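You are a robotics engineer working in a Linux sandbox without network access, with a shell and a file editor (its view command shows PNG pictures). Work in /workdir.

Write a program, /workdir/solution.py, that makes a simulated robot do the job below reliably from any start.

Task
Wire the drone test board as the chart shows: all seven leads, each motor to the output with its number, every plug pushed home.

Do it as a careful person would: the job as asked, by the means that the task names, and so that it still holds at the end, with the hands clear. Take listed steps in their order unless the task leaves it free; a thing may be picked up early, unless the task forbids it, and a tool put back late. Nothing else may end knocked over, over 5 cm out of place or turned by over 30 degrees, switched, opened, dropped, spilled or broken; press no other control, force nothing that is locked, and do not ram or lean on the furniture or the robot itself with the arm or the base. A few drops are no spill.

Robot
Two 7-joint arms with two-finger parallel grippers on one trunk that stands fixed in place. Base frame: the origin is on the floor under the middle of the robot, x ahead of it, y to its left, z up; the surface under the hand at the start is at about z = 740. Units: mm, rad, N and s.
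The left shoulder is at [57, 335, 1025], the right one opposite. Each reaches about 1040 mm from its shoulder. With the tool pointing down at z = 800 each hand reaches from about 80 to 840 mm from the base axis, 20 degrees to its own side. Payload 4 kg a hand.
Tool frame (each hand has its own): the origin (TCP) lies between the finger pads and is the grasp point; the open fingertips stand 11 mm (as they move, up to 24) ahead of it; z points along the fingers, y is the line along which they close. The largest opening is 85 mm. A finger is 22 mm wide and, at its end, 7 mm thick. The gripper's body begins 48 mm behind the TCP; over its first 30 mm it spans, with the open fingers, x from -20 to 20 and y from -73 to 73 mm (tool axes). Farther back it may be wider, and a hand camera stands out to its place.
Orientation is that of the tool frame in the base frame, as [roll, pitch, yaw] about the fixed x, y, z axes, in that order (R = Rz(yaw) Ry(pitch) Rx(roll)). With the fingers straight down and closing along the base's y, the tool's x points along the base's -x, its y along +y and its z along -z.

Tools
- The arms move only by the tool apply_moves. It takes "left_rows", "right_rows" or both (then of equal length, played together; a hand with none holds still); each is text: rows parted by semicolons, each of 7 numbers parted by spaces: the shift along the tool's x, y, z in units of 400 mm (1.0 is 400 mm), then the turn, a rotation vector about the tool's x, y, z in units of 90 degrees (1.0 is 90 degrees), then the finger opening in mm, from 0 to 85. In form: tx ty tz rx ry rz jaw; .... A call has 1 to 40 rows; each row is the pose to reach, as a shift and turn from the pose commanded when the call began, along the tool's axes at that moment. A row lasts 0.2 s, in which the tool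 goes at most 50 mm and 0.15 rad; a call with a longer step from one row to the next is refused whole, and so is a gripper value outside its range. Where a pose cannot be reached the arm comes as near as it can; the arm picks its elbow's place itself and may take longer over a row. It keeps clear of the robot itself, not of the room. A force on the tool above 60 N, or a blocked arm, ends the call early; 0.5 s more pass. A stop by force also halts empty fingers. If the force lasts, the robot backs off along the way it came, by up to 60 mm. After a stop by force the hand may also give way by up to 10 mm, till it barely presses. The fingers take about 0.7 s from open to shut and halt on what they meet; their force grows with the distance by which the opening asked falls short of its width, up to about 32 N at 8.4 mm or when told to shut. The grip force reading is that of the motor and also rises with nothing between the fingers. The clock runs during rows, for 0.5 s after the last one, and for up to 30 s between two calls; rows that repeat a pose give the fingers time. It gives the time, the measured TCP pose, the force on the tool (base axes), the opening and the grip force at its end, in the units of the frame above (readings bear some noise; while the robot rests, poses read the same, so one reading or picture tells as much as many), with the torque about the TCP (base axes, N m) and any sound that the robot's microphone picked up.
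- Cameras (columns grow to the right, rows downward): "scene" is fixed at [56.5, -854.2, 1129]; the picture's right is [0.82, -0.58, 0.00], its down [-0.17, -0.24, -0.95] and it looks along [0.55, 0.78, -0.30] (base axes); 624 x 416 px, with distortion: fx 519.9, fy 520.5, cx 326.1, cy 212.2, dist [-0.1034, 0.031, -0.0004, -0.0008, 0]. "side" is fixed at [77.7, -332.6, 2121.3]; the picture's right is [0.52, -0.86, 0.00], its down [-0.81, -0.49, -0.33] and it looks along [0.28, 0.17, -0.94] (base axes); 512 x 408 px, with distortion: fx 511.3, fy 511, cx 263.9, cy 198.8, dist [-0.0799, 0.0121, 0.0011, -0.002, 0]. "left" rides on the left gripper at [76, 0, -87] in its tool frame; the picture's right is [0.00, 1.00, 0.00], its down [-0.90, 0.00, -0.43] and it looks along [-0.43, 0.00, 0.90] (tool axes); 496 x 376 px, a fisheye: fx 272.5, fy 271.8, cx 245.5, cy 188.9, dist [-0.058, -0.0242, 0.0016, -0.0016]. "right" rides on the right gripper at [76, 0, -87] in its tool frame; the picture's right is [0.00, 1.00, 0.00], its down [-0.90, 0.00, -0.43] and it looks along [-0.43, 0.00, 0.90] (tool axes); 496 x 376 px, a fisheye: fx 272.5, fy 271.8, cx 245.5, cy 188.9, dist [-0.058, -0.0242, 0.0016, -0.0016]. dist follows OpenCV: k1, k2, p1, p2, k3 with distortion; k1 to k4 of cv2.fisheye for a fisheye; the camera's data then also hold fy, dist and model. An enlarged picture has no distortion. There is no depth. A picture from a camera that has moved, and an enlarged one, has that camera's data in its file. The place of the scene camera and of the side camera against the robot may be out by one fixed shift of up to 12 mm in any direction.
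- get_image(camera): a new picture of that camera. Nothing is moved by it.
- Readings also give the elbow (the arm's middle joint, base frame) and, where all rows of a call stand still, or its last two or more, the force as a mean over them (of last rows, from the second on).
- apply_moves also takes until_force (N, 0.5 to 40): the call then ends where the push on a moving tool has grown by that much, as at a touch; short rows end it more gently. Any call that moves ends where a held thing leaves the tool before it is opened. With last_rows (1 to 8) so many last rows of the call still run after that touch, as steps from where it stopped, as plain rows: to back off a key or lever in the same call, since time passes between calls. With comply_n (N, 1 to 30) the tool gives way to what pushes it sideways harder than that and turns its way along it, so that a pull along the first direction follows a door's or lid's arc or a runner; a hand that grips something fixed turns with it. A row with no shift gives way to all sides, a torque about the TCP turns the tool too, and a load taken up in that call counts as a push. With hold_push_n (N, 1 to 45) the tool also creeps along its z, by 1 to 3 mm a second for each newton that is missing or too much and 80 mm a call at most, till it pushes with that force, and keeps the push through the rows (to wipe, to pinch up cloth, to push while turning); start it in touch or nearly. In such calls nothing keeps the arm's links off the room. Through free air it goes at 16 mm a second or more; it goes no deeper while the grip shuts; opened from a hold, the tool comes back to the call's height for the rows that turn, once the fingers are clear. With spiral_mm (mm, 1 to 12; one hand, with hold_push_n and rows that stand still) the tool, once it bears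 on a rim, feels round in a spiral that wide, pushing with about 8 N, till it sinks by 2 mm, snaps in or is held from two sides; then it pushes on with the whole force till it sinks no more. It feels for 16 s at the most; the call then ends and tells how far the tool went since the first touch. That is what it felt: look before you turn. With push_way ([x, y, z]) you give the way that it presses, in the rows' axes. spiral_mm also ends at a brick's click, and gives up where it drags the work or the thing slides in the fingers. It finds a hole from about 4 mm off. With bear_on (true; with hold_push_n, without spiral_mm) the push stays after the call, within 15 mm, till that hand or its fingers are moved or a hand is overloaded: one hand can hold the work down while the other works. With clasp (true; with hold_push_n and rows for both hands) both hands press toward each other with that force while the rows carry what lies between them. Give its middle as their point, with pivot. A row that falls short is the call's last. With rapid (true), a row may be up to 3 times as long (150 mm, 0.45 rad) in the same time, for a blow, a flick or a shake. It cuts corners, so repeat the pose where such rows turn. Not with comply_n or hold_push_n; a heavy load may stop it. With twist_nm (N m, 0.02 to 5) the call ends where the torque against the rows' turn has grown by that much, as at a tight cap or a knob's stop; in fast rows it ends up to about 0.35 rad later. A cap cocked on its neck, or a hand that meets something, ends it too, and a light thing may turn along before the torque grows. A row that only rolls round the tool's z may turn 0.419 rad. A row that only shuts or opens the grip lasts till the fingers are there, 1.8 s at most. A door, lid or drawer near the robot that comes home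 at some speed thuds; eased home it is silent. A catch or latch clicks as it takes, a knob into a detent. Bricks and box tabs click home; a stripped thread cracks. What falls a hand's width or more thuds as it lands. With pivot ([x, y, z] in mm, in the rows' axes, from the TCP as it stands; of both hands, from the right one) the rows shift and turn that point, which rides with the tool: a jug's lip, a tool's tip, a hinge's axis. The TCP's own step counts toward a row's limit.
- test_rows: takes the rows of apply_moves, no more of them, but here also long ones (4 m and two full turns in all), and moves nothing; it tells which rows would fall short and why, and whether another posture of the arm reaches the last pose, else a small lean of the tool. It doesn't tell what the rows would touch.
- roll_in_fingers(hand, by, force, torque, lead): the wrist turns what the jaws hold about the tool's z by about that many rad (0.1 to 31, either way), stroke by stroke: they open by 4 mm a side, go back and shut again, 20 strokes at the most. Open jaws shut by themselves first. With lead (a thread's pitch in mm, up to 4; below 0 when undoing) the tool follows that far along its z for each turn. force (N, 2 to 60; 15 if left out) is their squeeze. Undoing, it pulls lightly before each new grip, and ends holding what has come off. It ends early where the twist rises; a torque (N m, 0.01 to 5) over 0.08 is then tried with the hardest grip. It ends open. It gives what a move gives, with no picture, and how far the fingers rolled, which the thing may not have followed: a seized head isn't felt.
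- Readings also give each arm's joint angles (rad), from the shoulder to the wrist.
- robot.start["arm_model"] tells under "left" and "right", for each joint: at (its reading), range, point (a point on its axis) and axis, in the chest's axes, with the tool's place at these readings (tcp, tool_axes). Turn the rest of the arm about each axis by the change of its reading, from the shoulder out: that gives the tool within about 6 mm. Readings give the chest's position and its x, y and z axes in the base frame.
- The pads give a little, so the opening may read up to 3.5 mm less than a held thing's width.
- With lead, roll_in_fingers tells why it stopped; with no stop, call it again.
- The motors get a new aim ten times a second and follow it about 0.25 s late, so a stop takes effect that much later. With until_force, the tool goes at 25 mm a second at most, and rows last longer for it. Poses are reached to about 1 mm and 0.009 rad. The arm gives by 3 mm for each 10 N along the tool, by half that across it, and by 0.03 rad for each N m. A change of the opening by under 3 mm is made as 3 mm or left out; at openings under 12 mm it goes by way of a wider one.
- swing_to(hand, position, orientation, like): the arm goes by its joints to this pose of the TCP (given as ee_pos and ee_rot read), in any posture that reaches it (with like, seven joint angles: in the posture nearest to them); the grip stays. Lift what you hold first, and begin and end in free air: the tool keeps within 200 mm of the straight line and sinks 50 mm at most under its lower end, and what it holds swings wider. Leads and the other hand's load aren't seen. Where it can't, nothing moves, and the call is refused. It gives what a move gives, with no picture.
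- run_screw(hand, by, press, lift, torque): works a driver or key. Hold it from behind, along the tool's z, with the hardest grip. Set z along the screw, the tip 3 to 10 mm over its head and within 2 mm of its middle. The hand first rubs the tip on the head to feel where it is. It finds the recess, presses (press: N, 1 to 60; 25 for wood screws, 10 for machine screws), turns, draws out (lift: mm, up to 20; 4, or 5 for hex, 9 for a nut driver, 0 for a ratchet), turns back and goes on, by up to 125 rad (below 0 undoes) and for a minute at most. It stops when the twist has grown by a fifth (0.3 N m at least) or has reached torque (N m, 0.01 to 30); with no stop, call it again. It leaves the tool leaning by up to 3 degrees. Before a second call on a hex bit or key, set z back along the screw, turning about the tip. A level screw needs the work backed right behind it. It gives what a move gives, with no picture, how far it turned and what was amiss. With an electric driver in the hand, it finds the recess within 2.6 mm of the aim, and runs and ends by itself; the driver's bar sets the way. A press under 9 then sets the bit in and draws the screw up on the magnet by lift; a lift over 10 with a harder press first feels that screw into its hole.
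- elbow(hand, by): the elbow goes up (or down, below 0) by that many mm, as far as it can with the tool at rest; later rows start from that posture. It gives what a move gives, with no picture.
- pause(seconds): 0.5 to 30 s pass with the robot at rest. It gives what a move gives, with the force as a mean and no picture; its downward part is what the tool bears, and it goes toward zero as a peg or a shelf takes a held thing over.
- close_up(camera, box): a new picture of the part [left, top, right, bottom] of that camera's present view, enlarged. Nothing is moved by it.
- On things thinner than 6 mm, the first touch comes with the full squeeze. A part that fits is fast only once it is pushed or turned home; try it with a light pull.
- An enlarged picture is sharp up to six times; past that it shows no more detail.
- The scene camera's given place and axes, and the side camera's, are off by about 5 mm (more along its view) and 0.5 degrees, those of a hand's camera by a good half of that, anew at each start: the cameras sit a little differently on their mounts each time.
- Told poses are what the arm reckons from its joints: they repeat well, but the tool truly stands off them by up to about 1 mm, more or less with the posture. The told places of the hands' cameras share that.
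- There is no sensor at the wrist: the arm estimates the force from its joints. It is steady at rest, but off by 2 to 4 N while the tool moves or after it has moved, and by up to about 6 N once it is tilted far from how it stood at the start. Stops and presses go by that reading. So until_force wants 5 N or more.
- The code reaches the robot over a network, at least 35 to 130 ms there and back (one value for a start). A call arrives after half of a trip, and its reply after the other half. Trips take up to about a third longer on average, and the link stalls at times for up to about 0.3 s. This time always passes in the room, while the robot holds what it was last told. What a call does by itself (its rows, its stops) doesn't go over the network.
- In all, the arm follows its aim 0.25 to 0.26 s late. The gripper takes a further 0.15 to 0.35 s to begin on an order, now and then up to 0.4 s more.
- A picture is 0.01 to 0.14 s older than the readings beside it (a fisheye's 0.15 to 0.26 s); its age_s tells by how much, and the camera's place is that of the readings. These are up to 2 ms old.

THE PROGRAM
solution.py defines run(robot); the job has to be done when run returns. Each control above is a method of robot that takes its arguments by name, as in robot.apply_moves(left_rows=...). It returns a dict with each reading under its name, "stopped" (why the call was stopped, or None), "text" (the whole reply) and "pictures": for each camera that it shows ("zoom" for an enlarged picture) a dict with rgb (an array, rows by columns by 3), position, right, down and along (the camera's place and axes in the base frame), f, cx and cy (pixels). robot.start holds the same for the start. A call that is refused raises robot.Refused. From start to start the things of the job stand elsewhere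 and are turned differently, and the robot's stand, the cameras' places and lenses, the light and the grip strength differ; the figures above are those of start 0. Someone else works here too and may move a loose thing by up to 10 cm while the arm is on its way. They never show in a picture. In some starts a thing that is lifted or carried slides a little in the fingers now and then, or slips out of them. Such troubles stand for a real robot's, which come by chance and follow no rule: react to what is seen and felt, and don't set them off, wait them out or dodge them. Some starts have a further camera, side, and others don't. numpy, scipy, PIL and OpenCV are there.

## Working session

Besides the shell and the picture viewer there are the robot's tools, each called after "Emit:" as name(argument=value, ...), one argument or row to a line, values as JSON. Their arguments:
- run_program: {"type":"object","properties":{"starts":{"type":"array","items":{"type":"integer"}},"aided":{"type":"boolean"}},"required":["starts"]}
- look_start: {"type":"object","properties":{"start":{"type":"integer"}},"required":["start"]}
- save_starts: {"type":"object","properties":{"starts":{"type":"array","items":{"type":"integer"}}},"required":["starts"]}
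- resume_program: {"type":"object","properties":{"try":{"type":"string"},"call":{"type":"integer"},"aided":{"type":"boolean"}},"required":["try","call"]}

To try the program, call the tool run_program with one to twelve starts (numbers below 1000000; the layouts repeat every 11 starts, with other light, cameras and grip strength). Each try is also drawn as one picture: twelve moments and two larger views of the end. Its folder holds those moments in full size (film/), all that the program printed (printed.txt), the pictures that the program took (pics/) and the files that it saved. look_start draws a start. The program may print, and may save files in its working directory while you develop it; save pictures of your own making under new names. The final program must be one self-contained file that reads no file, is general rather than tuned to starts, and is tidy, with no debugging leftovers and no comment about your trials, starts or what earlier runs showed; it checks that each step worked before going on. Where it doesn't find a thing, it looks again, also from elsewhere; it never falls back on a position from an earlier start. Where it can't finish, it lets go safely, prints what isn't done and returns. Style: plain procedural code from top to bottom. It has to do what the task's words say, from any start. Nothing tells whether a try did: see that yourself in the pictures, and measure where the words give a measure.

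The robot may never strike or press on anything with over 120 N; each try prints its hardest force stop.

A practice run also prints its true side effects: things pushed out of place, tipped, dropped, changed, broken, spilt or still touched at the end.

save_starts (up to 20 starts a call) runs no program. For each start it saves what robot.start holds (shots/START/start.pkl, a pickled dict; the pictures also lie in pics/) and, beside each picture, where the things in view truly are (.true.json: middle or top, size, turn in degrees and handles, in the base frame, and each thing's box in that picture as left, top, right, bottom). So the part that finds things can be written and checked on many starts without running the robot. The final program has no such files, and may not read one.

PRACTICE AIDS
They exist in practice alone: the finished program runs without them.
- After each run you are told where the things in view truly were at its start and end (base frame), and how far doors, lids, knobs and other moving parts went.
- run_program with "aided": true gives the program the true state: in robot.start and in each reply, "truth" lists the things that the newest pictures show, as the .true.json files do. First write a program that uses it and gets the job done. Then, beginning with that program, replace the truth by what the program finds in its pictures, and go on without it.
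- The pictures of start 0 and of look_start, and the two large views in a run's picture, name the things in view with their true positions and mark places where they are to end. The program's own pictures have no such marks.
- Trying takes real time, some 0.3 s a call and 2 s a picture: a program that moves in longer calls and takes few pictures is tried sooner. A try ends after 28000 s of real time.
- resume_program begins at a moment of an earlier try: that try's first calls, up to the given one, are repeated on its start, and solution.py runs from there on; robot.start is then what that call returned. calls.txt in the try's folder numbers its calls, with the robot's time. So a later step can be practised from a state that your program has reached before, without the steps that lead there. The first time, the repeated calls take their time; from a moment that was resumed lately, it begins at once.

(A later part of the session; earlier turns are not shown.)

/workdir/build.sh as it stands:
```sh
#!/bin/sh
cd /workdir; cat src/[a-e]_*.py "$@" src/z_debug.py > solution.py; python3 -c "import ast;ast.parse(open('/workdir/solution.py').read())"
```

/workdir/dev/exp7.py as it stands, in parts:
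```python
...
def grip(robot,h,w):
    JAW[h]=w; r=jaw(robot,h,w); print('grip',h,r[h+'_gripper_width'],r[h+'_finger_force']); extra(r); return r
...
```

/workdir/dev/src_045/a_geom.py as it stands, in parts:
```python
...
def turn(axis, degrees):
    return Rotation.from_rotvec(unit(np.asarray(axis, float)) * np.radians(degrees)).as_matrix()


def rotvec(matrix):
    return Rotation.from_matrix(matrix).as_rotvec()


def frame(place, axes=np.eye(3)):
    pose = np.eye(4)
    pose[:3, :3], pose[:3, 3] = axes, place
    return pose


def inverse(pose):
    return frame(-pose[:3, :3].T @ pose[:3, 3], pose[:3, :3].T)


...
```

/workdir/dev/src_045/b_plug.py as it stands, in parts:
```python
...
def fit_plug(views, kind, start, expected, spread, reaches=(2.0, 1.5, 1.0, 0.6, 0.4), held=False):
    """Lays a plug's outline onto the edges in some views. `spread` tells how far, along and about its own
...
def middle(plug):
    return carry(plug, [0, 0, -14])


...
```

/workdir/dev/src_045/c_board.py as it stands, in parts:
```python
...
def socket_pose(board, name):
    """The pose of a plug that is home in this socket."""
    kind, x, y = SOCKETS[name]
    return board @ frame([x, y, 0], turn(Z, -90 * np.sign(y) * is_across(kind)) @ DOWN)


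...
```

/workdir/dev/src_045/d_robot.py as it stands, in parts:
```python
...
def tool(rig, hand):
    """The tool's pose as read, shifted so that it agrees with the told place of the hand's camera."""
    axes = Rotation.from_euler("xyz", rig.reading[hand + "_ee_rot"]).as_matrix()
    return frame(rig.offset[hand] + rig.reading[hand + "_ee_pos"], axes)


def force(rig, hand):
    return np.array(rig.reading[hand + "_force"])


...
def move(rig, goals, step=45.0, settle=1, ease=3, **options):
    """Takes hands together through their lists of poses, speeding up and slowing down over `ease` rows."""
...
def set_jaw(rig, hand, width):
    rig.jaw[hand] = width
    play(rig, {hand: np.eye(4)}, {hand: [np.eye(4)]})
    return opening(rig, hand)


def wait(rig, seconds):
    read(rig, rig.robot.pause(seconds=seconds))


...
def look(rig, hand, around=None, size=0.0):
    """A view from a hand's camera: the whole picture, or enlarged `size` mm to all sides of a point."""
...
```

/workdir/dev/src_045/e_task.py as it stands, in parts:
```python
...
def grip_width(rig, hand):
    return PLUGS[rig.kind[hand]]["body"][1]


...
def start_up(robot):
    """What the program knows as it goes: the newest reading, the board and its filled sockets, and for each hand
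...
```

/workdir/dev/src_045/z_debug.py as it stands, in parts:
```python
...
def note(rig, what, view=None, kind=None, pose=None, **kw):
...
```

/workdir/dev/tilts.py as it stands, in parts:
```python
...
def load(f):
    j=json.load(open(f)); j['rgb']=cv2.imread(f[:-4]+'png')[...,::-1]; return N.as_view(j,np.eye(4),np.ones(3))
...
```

```bash
cd /workdir && cat > dev/mkexp.py <<'E'
import sys,glob,pickle,numpy as np
run,n,hand,name,body=sys.argv[1:6]; d='runs/'+run.replace('_','_start')
h=pickle.load(open(glob.glob(d+'/n%03d_held.pkl'%int(n))[0],'rb')); s=pickle.load(open(glob.glob(d+'/n%03d_socket.pkl'%(int(n)+1))[0],'rb'))
inv=np.linalg.inv; v=h['view']; T=v['told']@inv(h['seat'][hand]); A=lambda a:'np.array(%r)'%a.tolist()
open('dev/exp.py','w').write('''
def start_exp(robot):
    rig = start_up(robot); hand = %r
    rig.board = %s; rig.mount[hand] = %s; rig.held[hand] = %s; rig.table = %r
    rig.kind = {hand: %r}; rig.socket = {hand: %r}; rig.jaw[hand] = 0; rig.grip[hand] = "good"
    return rig, hand, socket_pose(%s, rig.socket[hand])
def lean_of(rig, hand, socket, what):
    view = look(rig, hand, middle(socket), 30)
    p, share = max((fit_plug([view], rig.kind[hand], st, st, [1, 1, 1, 3, 1, 1], (1.5, 1, 0.6, 0.4)) for st in [socket @ frame([0, 0, -0.17 * abs(a)], turn(X, a)) for a in (-5, 0, 5)]), key=lambda f: f[1])
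    g = inverse(socket) @ p
    note(rig, "lean", view, rig.kind[hand], p)
    print(what, "lean", np.degrees(rotvec(g[:3, :3])).round(1), "at", g[:3, 3].round(1), "share %%.2f" %% share, "F", force(rig, hand), "T", rig.reading[hand + "_wrist_torque"], "tool", rig.reading[hand + "_ee_pos"], np.degrees(rotvec(socket[:3, :3] @ (tool(rig, hand) @ rig.held[hand])[:3, :3].T)).round(1))
def leave(rig, hand, socket):
    lean_of(rig, hand, socket, "shut")
    set_jaw(rig, hand, grip_width(rig, hand) + 14); wait(rig, 0.5)
    lean_of(rig, hand, socket, "open")
    at = tool(rig, hand)
    move(rig, {hand: [at @ frame([0, 0, -45])]}); wait(rig, 0.5)
    lean_of(rig, hand, socket, "back")
def run(robot):
    rig, hand, socket = start_exp(robot)
    %s
'''%(hand,A(h['board']),A(inv(v['told'])@v['pose']),A(inv(T)@h['pose']),float(h['table']),h['kind'],name,A(s['pose']),body.replace('\\n','\n    ')))
E
python3 dev/mkexp.py 039_141 99 left "MOTOR 2" "leave(rig, hand, socket)" && ./build.sh dev/exp.py
```

```text
(no output)
```

Emit:
resume_program(
  try="039_start141",
  call=427,
)

```text
start 141: the program ran to its end; ended at 793 s after 9 calls; force stops 0; side effects: none; picture: runs/046_start141/film.png
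truly, at the start (base frame, mm): red power lead middle [564.0, 193.0, 743.0]; yellow power plug middle [420.0, 203.0, 745.0], turned -94.0 degrees; yellow power plug middle [708.0, 183.0, 745.0], turned -94.0 degrees; red power lead middle [643.0, -325.0, 743.0]; yellow power plug middle [500.0, -309.0, 745.0], turned -97.0 degrees; yellow power plug middle [787.0, -342.0, 745.0], turned -96.0 degrees; red power lead middle [634.0, 213.0, 743.0]; yellow power plug middle [490.0, 218.0, 745.0], turned -92.0 degrees; yellow power plug middle [778.0, 208.0, 745.0], turned -92.0 degrees; red power lead middle [580.0, -350.0, 743.0]; yellow power plug middle [436.0, -348.0, 745.0], turned -91.0 degrees; yellow power plug middle [724.0, -353.0, 745.0], turned -91.0 degrees; black barrel lead middle [697.0, 292.0, 743.0]; black barrel plug middle [553.0, 293.0, 745.0], turned -90.0 degrees; black barrel plug middle [840.0, 291.0, 745.0], turned -90.0 degrees; blue network lead middle [647.0, -426.0, 744.0]
truly, at the end (base frame, mm): red power lead middle [675.0, 47.0, 863.0]; yellow power plug middle [659.0, 78.0, 789.0], turned 90.0 degrees; yellow power plug middle [659.0, 6.0, 789.0], turned 90.0 degrees; red power lead middle [564.0, 44.0, 854.0]; yellow power plug middle [615.0, 6.0, 789.0], turned 90.0 degrees; yellow power plug middle [551.0, 80.0, 790.0], turned 90.0 degrees; red power lead middle [589.0, -138.0, 853.0]; yellow power plug middle [615.0, -106.0, 789.0], turned 90.0 degrees; yellow power plug middle [551.0, -178.0, 789.0], turned 90.0 degrees; red power lead middle [668.0, -143.0, 867.0]; yellow power plug middle [659.0, -178.0, 789.0], turned 90.0 degrees; yellow power plug middle [659.0, -106.0, 789.0], turned 90.0 degrees; black barrel lead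 middle [603.0, -52.0, 866.0]; black barrel plug middle [553.0, -50.0, 789.0], turned 90.0 degrees; black barrel plug middle [637.0, -50.0, 789.0], turned 91.0 degrees; blue network lead middle [647.0, -426.0, 744.0]
shut lean [ 0.7  0.6 -0.1] at [0.2 0.1 0.2] share 0.52 F [  2.4 -13.5   7.2] T [-0.45, -0.57, -0.21] tool [542.5, 78.0, 806.6] [-0.2  1.7 -0.2]
open lean [0.1 1.  0.1] at [ 1.9  0.4 -0.1] share 0.71 F [-1.9  0.1  0.3] T [0.05, -0.49, -0.04] tool [542.6, 77.9, 806.6] [-0.1  1.7 -0.1]
back lean [ 5.  -0.4  0.1] at [ 1.3  0.6 -1.2] share 0.81 F [-2.4 -0.7 -0.9] T [0.1, -0.47, -0.03] tool [516.7, 85.8, 837.8] [-1.6  1.1 -0.7]
```

Emit:
resume_program(
  try="039_start141",
  call=426,
)

```text
start 141: the program ran to its end; ended at 791 s after 7 calls; force stops 0; side effects: none; picture: runs/047_start141/film.png
truly, at the start (base frame, mm): red power lead middle [564.0, 193.0, 743.0]; yellow power plug middle [420.0, 203.0, 745.0], turned -94.0 degrees; yellow power plug middle [708.0, 183.0, 745.0], turned -94.0 degrees; red power lead middle [643.0, -325.0, 743.0]; yellow power plug middle [500.0, -309.0, 745.0], turned -97.0 degrees; yellow power plug middle [787.0, -342.0, 745.0], turned -96.0 degrees; red power lead middle [634.0, 213.0, 743.0]; yellow power plug middle [490.0, 218.0, 745.0], turned -92.0 degrees; yellow power plug middle [778.0, 208.0, 745.0], turned -92.0 degrees; red power lead middle [580.0, -350.0, 743.0]; yellow power plug middle [436.0, -348.0, 745.0], turned -91.0 degrees; yellow power plug middle [724.0, -353.0, 745.0], turned -91.0 degrees; black barrel lead middle [697.0, 292.0, 743.0]; black barrel plug middle [553.0, 293.0, 745.0], turned -90.0 degrees; black barrel plug middle [840.0, 291.0, 745.0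], turned -90.0 degrees; blue network lead middle [647.0, -426.0, 744.0]
truly, at the end (base frame, mm): red power lead middle [675.0, 47.0, 863.0]; yellow power plug middle [659.0, 78.0, 789.0], turned 90.0 degrees; yellow power plug middle [659.0, 6.0, 789.0], turned 90.0 degrees; red power lead middle [563.0, 40.0, 853.0]; yellow power plug middle [615.0, 6.0, 789.0], turned 90.0 degrees; yellow power plug middle [551.0, 78.0, 789.0], turned 90.0 degrees; red power lead middle [589.0, -138.0, 853.0]; yellow power plug middle [615.0, -106.0, 789.0], turned 90.0 degrees; yellow power plug middle [551.0, -178.0, 789.0], turned 90.0 degrees; red power lead middle [668.0, -143.0, 867.0]; yellow power plug middle [659.0, -178.0, 789.0], turned 90.0 degrees; yellow power plug middle [659.0, -106.0, 789.0], turned 90.0 degrees; black barrel lead middle [603.0, -52.0, 866.0]; black barrel plug middle [553.0, -50.0, 789.0], turned 90.0 degrees; black barrel plug middle [637.0, -50.0, 789.0], turned 91.0 degrees; blue network lead middle [647.0, -426.0, 744.0]
shut lean [ 0.4 -0.1 -0.1] at [-1.4  0.2  0.5] share 0.60 F [-4.4 -2.8 24.1] T [-0.06, -0.57, -0.09] tool [542.5, 78.0, 806.6] [-0.1  1.8 -0.2]
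open lean [-0.   1.  -0.1] at [ 1.7  0.5 -0.1] share 0.72 F [-1.8  0.2  0.3] T [0.01, -0.54, -0.04] tool [542.6, 77.9, 806.6] [-0.1  1.7 -0.1]
FAILED Trouble('the left hand ended 15 mm and 1 degrees short of its goal')
```

```bash
cd /workdir && for r in 6005 6006 6009 6011; do echo "== $r"; awk '{d=$2-t; t=$2; if ($4=="apply_moves" && d>15) printf "long call %s at %s s (%.1f); ", $1,$2,d; if ($4=="close_up") {n++; if (n==7) printf "\nINSPECT at call %s, %s s; ", $1,$2} else n=0}' runs/045_start$r/calls.txt | cut -c1-600 | head -8; echo; done; awk 'NR>=225 && NR<=285 {printf "%s:%s:%s ", $1,$2,substr($4,1,5)}' runs/045_start6005/calls.txt
```

```text
== 6005
long call 755 at 1363.7 s (15.8); long call 768 at 1397.8 s (16.9); 
INSPECT at call 862, 1549.1 s; 
INSPECT at call 871, 1554.3 s; 
INSPECT at call 880, 1559.3 s; 
INSPECT at call 892, 1568.2 s; 
INSPECT at call 901, 1573.4 s; 
INSPECT at call 910, 1578.5 s; 

== 6006
long call 96 at 198.4 s (16.8); long call 408 at 746.6 s (16.8); 
INSPECT at call 579, 1033.7 s; 
INSPECT at call 588, 1038.6 s; 
INSPECT at call 597, 1043.5 s; 
INSPECT at call 609, 1052.1 s; 
INSPECT at call 618, 1057.1 s; 
INSPECT at call 627, 1062.0 s; 

== 6009
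long call 121 at 241.8 s (16.7); long call 434 at 796.9 s (16.7); 
INSPECT at call 616, 1074.4 s; 
INSPECT at call 625, 1079.0 s; 
INSPECT at call 634, 1083.4 s; 
INSPECT at call 646, 1091.5 s; 
INSPECT at call 655, 1096.1 s; 
INSPECT at call 664, 1100.6 s; 

== 6011
long call 434 at 761.8 s (16.7); 
INSPECT at call 602, 1027.6 s; 
INSPECT at call 611, 1032.3 s; 
INSPECT at call 620, 1036.9 s; 
INSPECT at call 632, 1045.3 s; 
INSPECT at call 641, 1050.1 s; 
INSPECT at call 650, 1054.7 s; 

225:409.4:close 226:411.2:apply 227:412.9:apply 228:412.9:close 229:414.5:apply 230:419.7:apply 231:423.3:apply 232:425.2:elbow 233:425.3:close 234:427.9:elbow 235:428.0:close 236:429.7:apply 237:431.6:apply 238:433.4:apply 239:433.5:close 240:435.4:apply 241:436.4:apply 242:437.4:apply 243:438.5:apply 244:439.5:apply 245:440.5:apply 246:441.7:apply 247:443.5:apply 248:445.7:apply 249:447.7:apply 250:449.9:apply 251:450.1:close 252:452.1:apply 253:453.2:apply 254:454.2:apply 255:455.2:apply 256:456.4:apply 257:457.4:apply 258:458.6:apply 259:460.4:apply 260:463.3:apply 261:465.2:apply 262:465.3:get_i 263:466.0:get_i 264:468.6:apply 265:470.6:apply 266:470.7:close 267:473.2:apply 268:475.1:apply 269:476.3:apply 270:479.5:apply 271:483.5:apply 272:487.9:apply 273:494.5:pause 274:494.6:close 275:494.9:close 276:495.3:close 277:498.5:elbow 278:500.8:apply 279:500.9:close 280:502.3:close 281:504.0:elbow 282:505.9:apply 283:505.9:close 284:507.8:apply 285:509.4:apply 
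```

```bash
cd /workdir && awk '{if ($4=="close_up") {n++} else {if (n>=3) printf "%s:%s(x%d) ", $1,$2,n; n=0}}' runs/045_start6005/calls.txt; echo; ls runs/045_start6005/film; echo; awk 'NR>=300 && NR<=385 {printf "%s:%s:%s ", $1,$2,substr($4,1,5)}' runs/045_start6009/calls.txt
```

```text
40:91.6(x3) 59:125.4(x3) 121:237.2(x3) 140:270.2(x3) 200:368.3(x3) 219:401.4(x3) 277:498.5(x3) 296:532.1(x3) 345:604.8(x4) 350:609.3(x4) 355:611.2(x4) 364:621.4(x6) 371:626.1(x6) 378:628.4(x6) 396:672.4(x3) 406:700.1(x4) 415:723.8(x3) 419:731.1(x3) 423:735.6(x3) 431:757.9(x3) 440:778.6(x3) 449:804.5(x4) 481:890.1(x3) 487:912.3(x4) 493:933.2(x4) 507:964.0(x3) 516:981.8(x3) 535:1014.4(x3) 581:1082.2(x4) 586:1086.7(x4) 591:1088.5(x4) 601:1100.0(x6) 608:1104.7(x6) 615:1106.5(x6) 634:1143.9(x3) 653:1176.9(x3) 713:1280.1(x3) 733:1315.1(x3) 792:1443.2(x3) 812:1478.4(x3) 864:1553.4(x8) 873:1558.5(x8) 882:1560.5(x8) 894:1572.5(x8) 903:1577.6(x8) 912:1579.6(x8) 
00_0s.png
01_64s.png
02_106s.png
03_181s.png
04_252s.png
05_389s.png
06_538s.png
07_788s.png
08_926s.png
09_1146s.png
10_1345s.png
11_1583s.png

300:550.1:apply 301:551.4:apply 302:552.3:apply 303:553.9:pause 304:555.0:apply 305:558.5:apply 306:563.3:apply 307:567.6:apply 308:574.2:pause 309:574.2:close 310:574.5:close 311:574.8:close 312:577.8:elbow 313:580.0:apply 314:580.0:close 315:581.4:close 316:583.0:elbow 317:584.8:apply 318:584.8:close 319:586.6:apply 320:588.1:apply 321:588.2:close 322:591.8:apply 323:594.6:apply 324:596.0:apply 325:597.3:apply 326:599.4:apply 327:606.0:pause 328:606.0:close 329:606.3:close 330:606.5:close 331:610.1:apply 332:610.2:close 333:611.5:close 334:613.5:elbow 335:615.4:apply 336:615.4:close 337:617.2:apply 338:618.8:apply 339:618.8:close 340:620.0:apply 341:625.3:apply 342:628.8:apply 343:630.6:elbow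 344:630.6:close 345:633.2:elbow 346:633.2:close 347:635.2:apply 348:637.1:apply 349:638.8:apply 350:638.9:close 351:640.5:apply 352:641.5:apply 353:642.4:apply 354:655.7:apply 355:656.7:apply 356:657.7:apply 357:658.6:apply 358:659.5:apply 359:660.5:apply 360:661.4:apply 361:662.6:apply 362:664.3:apply 363:667.3:apply 364:668.8:apply 365:670.9:apply 366:671.0:close 367:672.8:apply 368:673.7:apply 369:674.7:apply 370:675.6:apply 371:676.5:apply 372:677.5:apply 373:678.6:apply 374:680.4:apply 375:682.3:apply 376:684.1:apply 377:684.2:get_i 378:684.7:get_i 379:686.6:apply 380:688.8:apply 381:688.8:close 382:690.9:apply 383:692.5:apply 384:693.6:apply 385:696.9:apply 
```

View /workdir/runs/045_start6005/film.png

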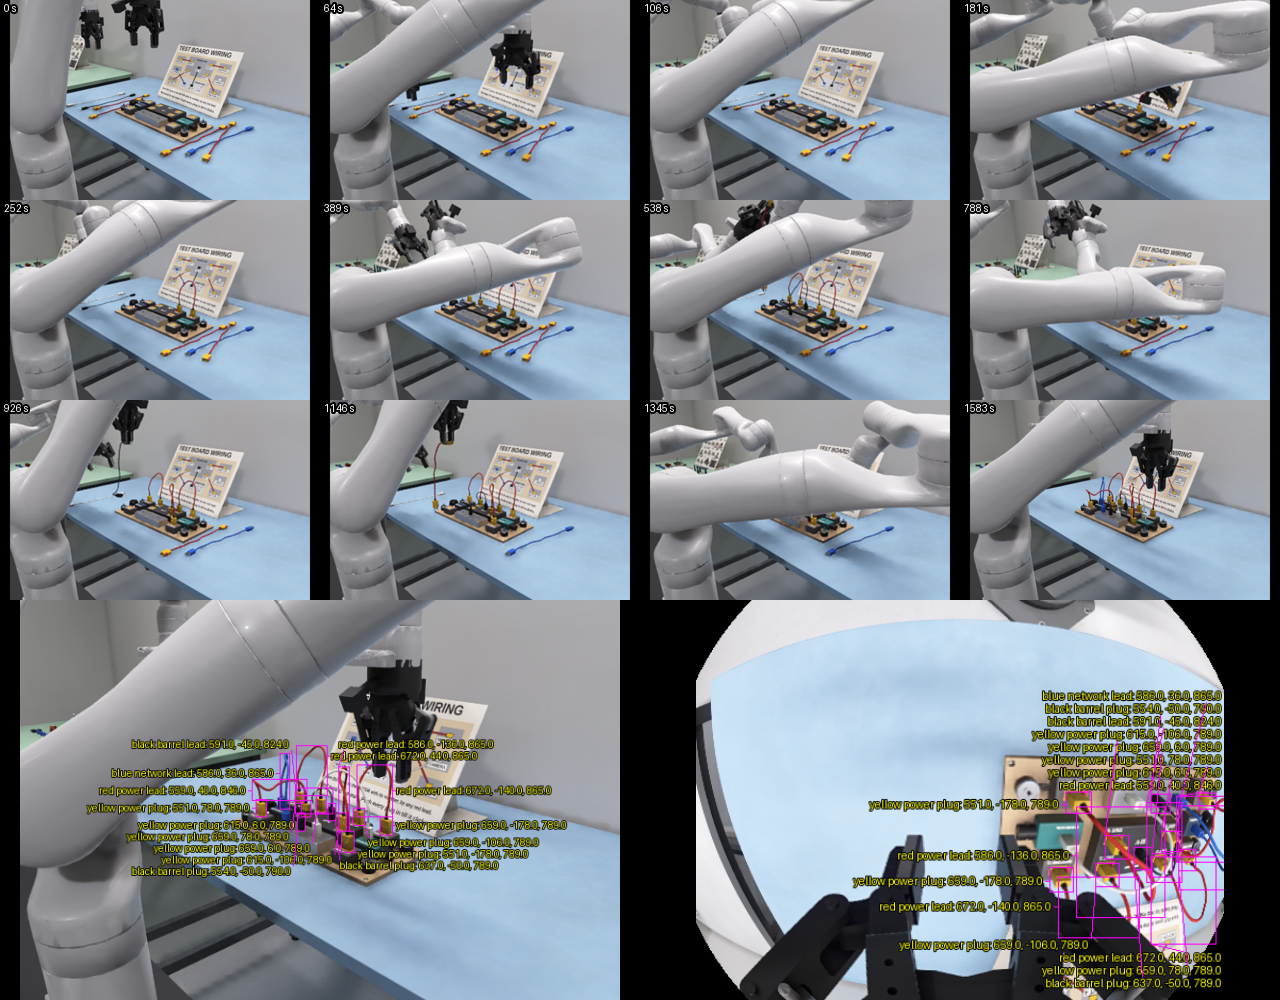

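```bash
cd /workdir; diff -r src dev/src_045 && echo same; cat final.sh; wc -l src/*.py; grep -n "def press" -A 90 src/e_task.py
```

```text
same
#!/bin/sh
cd /workdir; cat src/[a-e]_*.py | grep -v -E '^\s*note\(rig' > solution.py; python3 dev/lint.py solution.py
  141 src/a_geom.py
  278 src/b_plug.py
   98 src/c_board.py
  196 src/d_robot.py
  798 src/e_task.py
   59 src/z_debug.py
 1570 total
445:def press(rig, hand, socket):
446-    """Pushes the held plug straight into a socket, step by step, feeling for the hole if it bears on the rim,
447-    and eases off. Tells whether it snapped, and the gap left."""
448-    def tip():
449-        return carry(tool(rig, hand) @ rig.held[hand], [0, 0, PLUGS[rig.kind[hand]]["nose"]])
450-
451-    def go(goal):
452-        play(rig, {hand: aim}, {hand: [between(aim, goal, 0.5), goal]})
453-        return tool(rig, hand) if rig.reading["stopped"] else goal
454-
455-    move(rig, {hand: [over(rig, hand, socket, 1.5)]}, step=5)
456-    aim, idle, felt = tool(rig, hand), force(rig, hand), False
457-    note(rig, "above", tip=tip() - socket[:3, 3])
458-    shift = (socket[:3, 3] - tip()) * [0.5, 0.5, 1] - 8 * Z
459-    snaps = rig.sounds.count("snap")
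460-    for _ in range(18):
461-        tilt = rotvec(socket[:3, :3] @ (tool(rig, hand) @ rig.held[hand])[:3, :3].T)
462-        lever = carry(aim @ rig.held[hand], [0, 0, PLUGS[rig.kind[hand]]["nose"]])
463-        righting = Rotation.from_rotvec(0.6 * np.clip(tilt, -0.03, 0.03)).as_matrix()
464-        aim = go(frame(lever + shift, righting) @ frame(-lever) @ aim)
465-        push = force(rig, hand) - idle
466-        note(rig, "push", tip=tip() - socket[:3, 3], force=push, tilt=np.degrees(tilt))
467-        if rig.sounds.count("snap") > snaps or push[2] > 38 or rig.reading["stopped"]:
468-            break
469-        if push[2] > 9 and tip()[2] > socket[2, 3] - 3.2 and not felt:
470-            play(rig, {hand: aim}, {hand: [aim] * 3}, hold_push_n=12, spiral_mm=4,
471-                 push_way=[float(v) for v in aim[:3, :3].T @ -Z])
472-            aim, felt, push = tool(rig, hand), True, force(rig, hand) - idle
473-            note(rig, "spiral", tip=tip() - socket[:3, 3], force=push)
474-        shift = 0.2 * push * [1, 1, 0] - 4.5 * Z
475-    go(tool(rig, hand))
476-    note(rig, "eased", tip=tip() - socket[:3, 3], force=force(rig, hand) - idle, grip=rig.reading[hand + "_finger_force"])
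477-    return rig.sounds.count("snap") > snaps, (tool(rig, hand) @ rig.held[hand])[2, 3] - socket[2, 3]
478-
479-
480-def pull_out(rig, hand):
481-    """Draws the held plug straight out of its socket."""
482-    move(rig, {hand: [shifted(tool(rig, hand), 50 * Z)]}, step=5, settle=3)
483-
484-
485-def push_in(rig, hand):
486-    """Pushes the plug that this hand holds over its socket home, lets it go and draws back."""
487-    name = rig.socket[hand]
488-    set_elbow(rig, hand, 80)
489-    for lean in (0, 4, -4):
490-        socket = socket_pose(rig.board, name)
491-        move(rig, {hand: [over(rig, hand, socket, 12)]}, step=25, settle=2)
492-        view = look(rig, hand, socket[:3, 3] + 25 * Z, 40)
493-        plug_in_hand(rig, hand, view)
494-        if rig.grip[hand] != "good":
495-            raise Trouble("the plug has slid in the fingers")
496-        spread = np.array([0.65, 0.65, 0.7, 0.1, 0.1, 0.3])
497-        seen, share = board_in_view(view, rig.board, [name], spread, (1.5, 1, 0.6, 0.4))
498-        note(rig, "socket", view, name, seen, share=share, off=socket_pose(seen, name)[:3, 3] - socket[:3, 3])
499-        if share > 0.6:
500-            socket = socket_pose(seen, name)
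501-        snapped, gap = press(rig, hand, socket @ frame([0, 0, 0], turn(Y, lean)))
502-        if snapped and gap > 2.1 and rig.redone.count(name) < 2:
503-            rig.redone.append(name)
504-            pull_out(rig, hand)
505-            raise Trouble(f"something keeps the plug {gap:.0f} mm off {name}")
506-        if snapped:
507-            break
508-    else:
509-        move(rig, {hand: [over(rig, hand, socket_pose(rig.board, name), 12)]}, step=10)
510-        rig.grip[hand] = "poor"
511-        raise Trouble(f"the plug did not snap into {name}")
512-    rig.seated.add(name)
513-    rig.grip[hand] = None
514-    set_jaw(rig, hand, grip_width(rig, hand) + 14)
515-    at = tool(rig, hand)
516-    move(rig, {hand: [at @ frame([0, 0, -45]), shifted(at @ frame([0, 0, -130]), 50 * Z)]}, settle=0)
517-    move(rig, {hand: [rest_pose(hand)]}, settle=0)
518-    note(rig, "seated " + name)
519-
520-
521-def plug_first(rig, hand):
522-    """Both hands carry the lead to the board; this one plugs its end in while the other waits at the side."""
523-    move(rig, {hand: side_by_side(rig, hand) for hand in HANDS})
524-    for each in HANDS:
525-        set_elbow(rig, each, 75)
526-        check_held(rig, each)
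527-        if rig.grip[each] != "good":
528-            raise Trouble("a plug has slid in the fingers")
529-    waiter = OTHER[hand]
530-    socket = socket_pose(rig.board, rig.socket[hand])
531-    aside = frame(socket[:3, 3] + [-25, SIDE[waiter] * 170, 0], socket_pose(rig.board, rig.socket[waiter])[:3, :3])
532-    move(rig, {hand: [over(rig, hand, socket, OVER_LEADS)], waiter: [over(rig, waiter, aside, OVER_LEADS)]}, settle=0)
533-    move(rig, {hand: [over(rig, hand, socket, 45)], waiter: [over(rig, waiter, aside, 60)]}, settle=0)
534-    push_in(rig, hand)
535-
```

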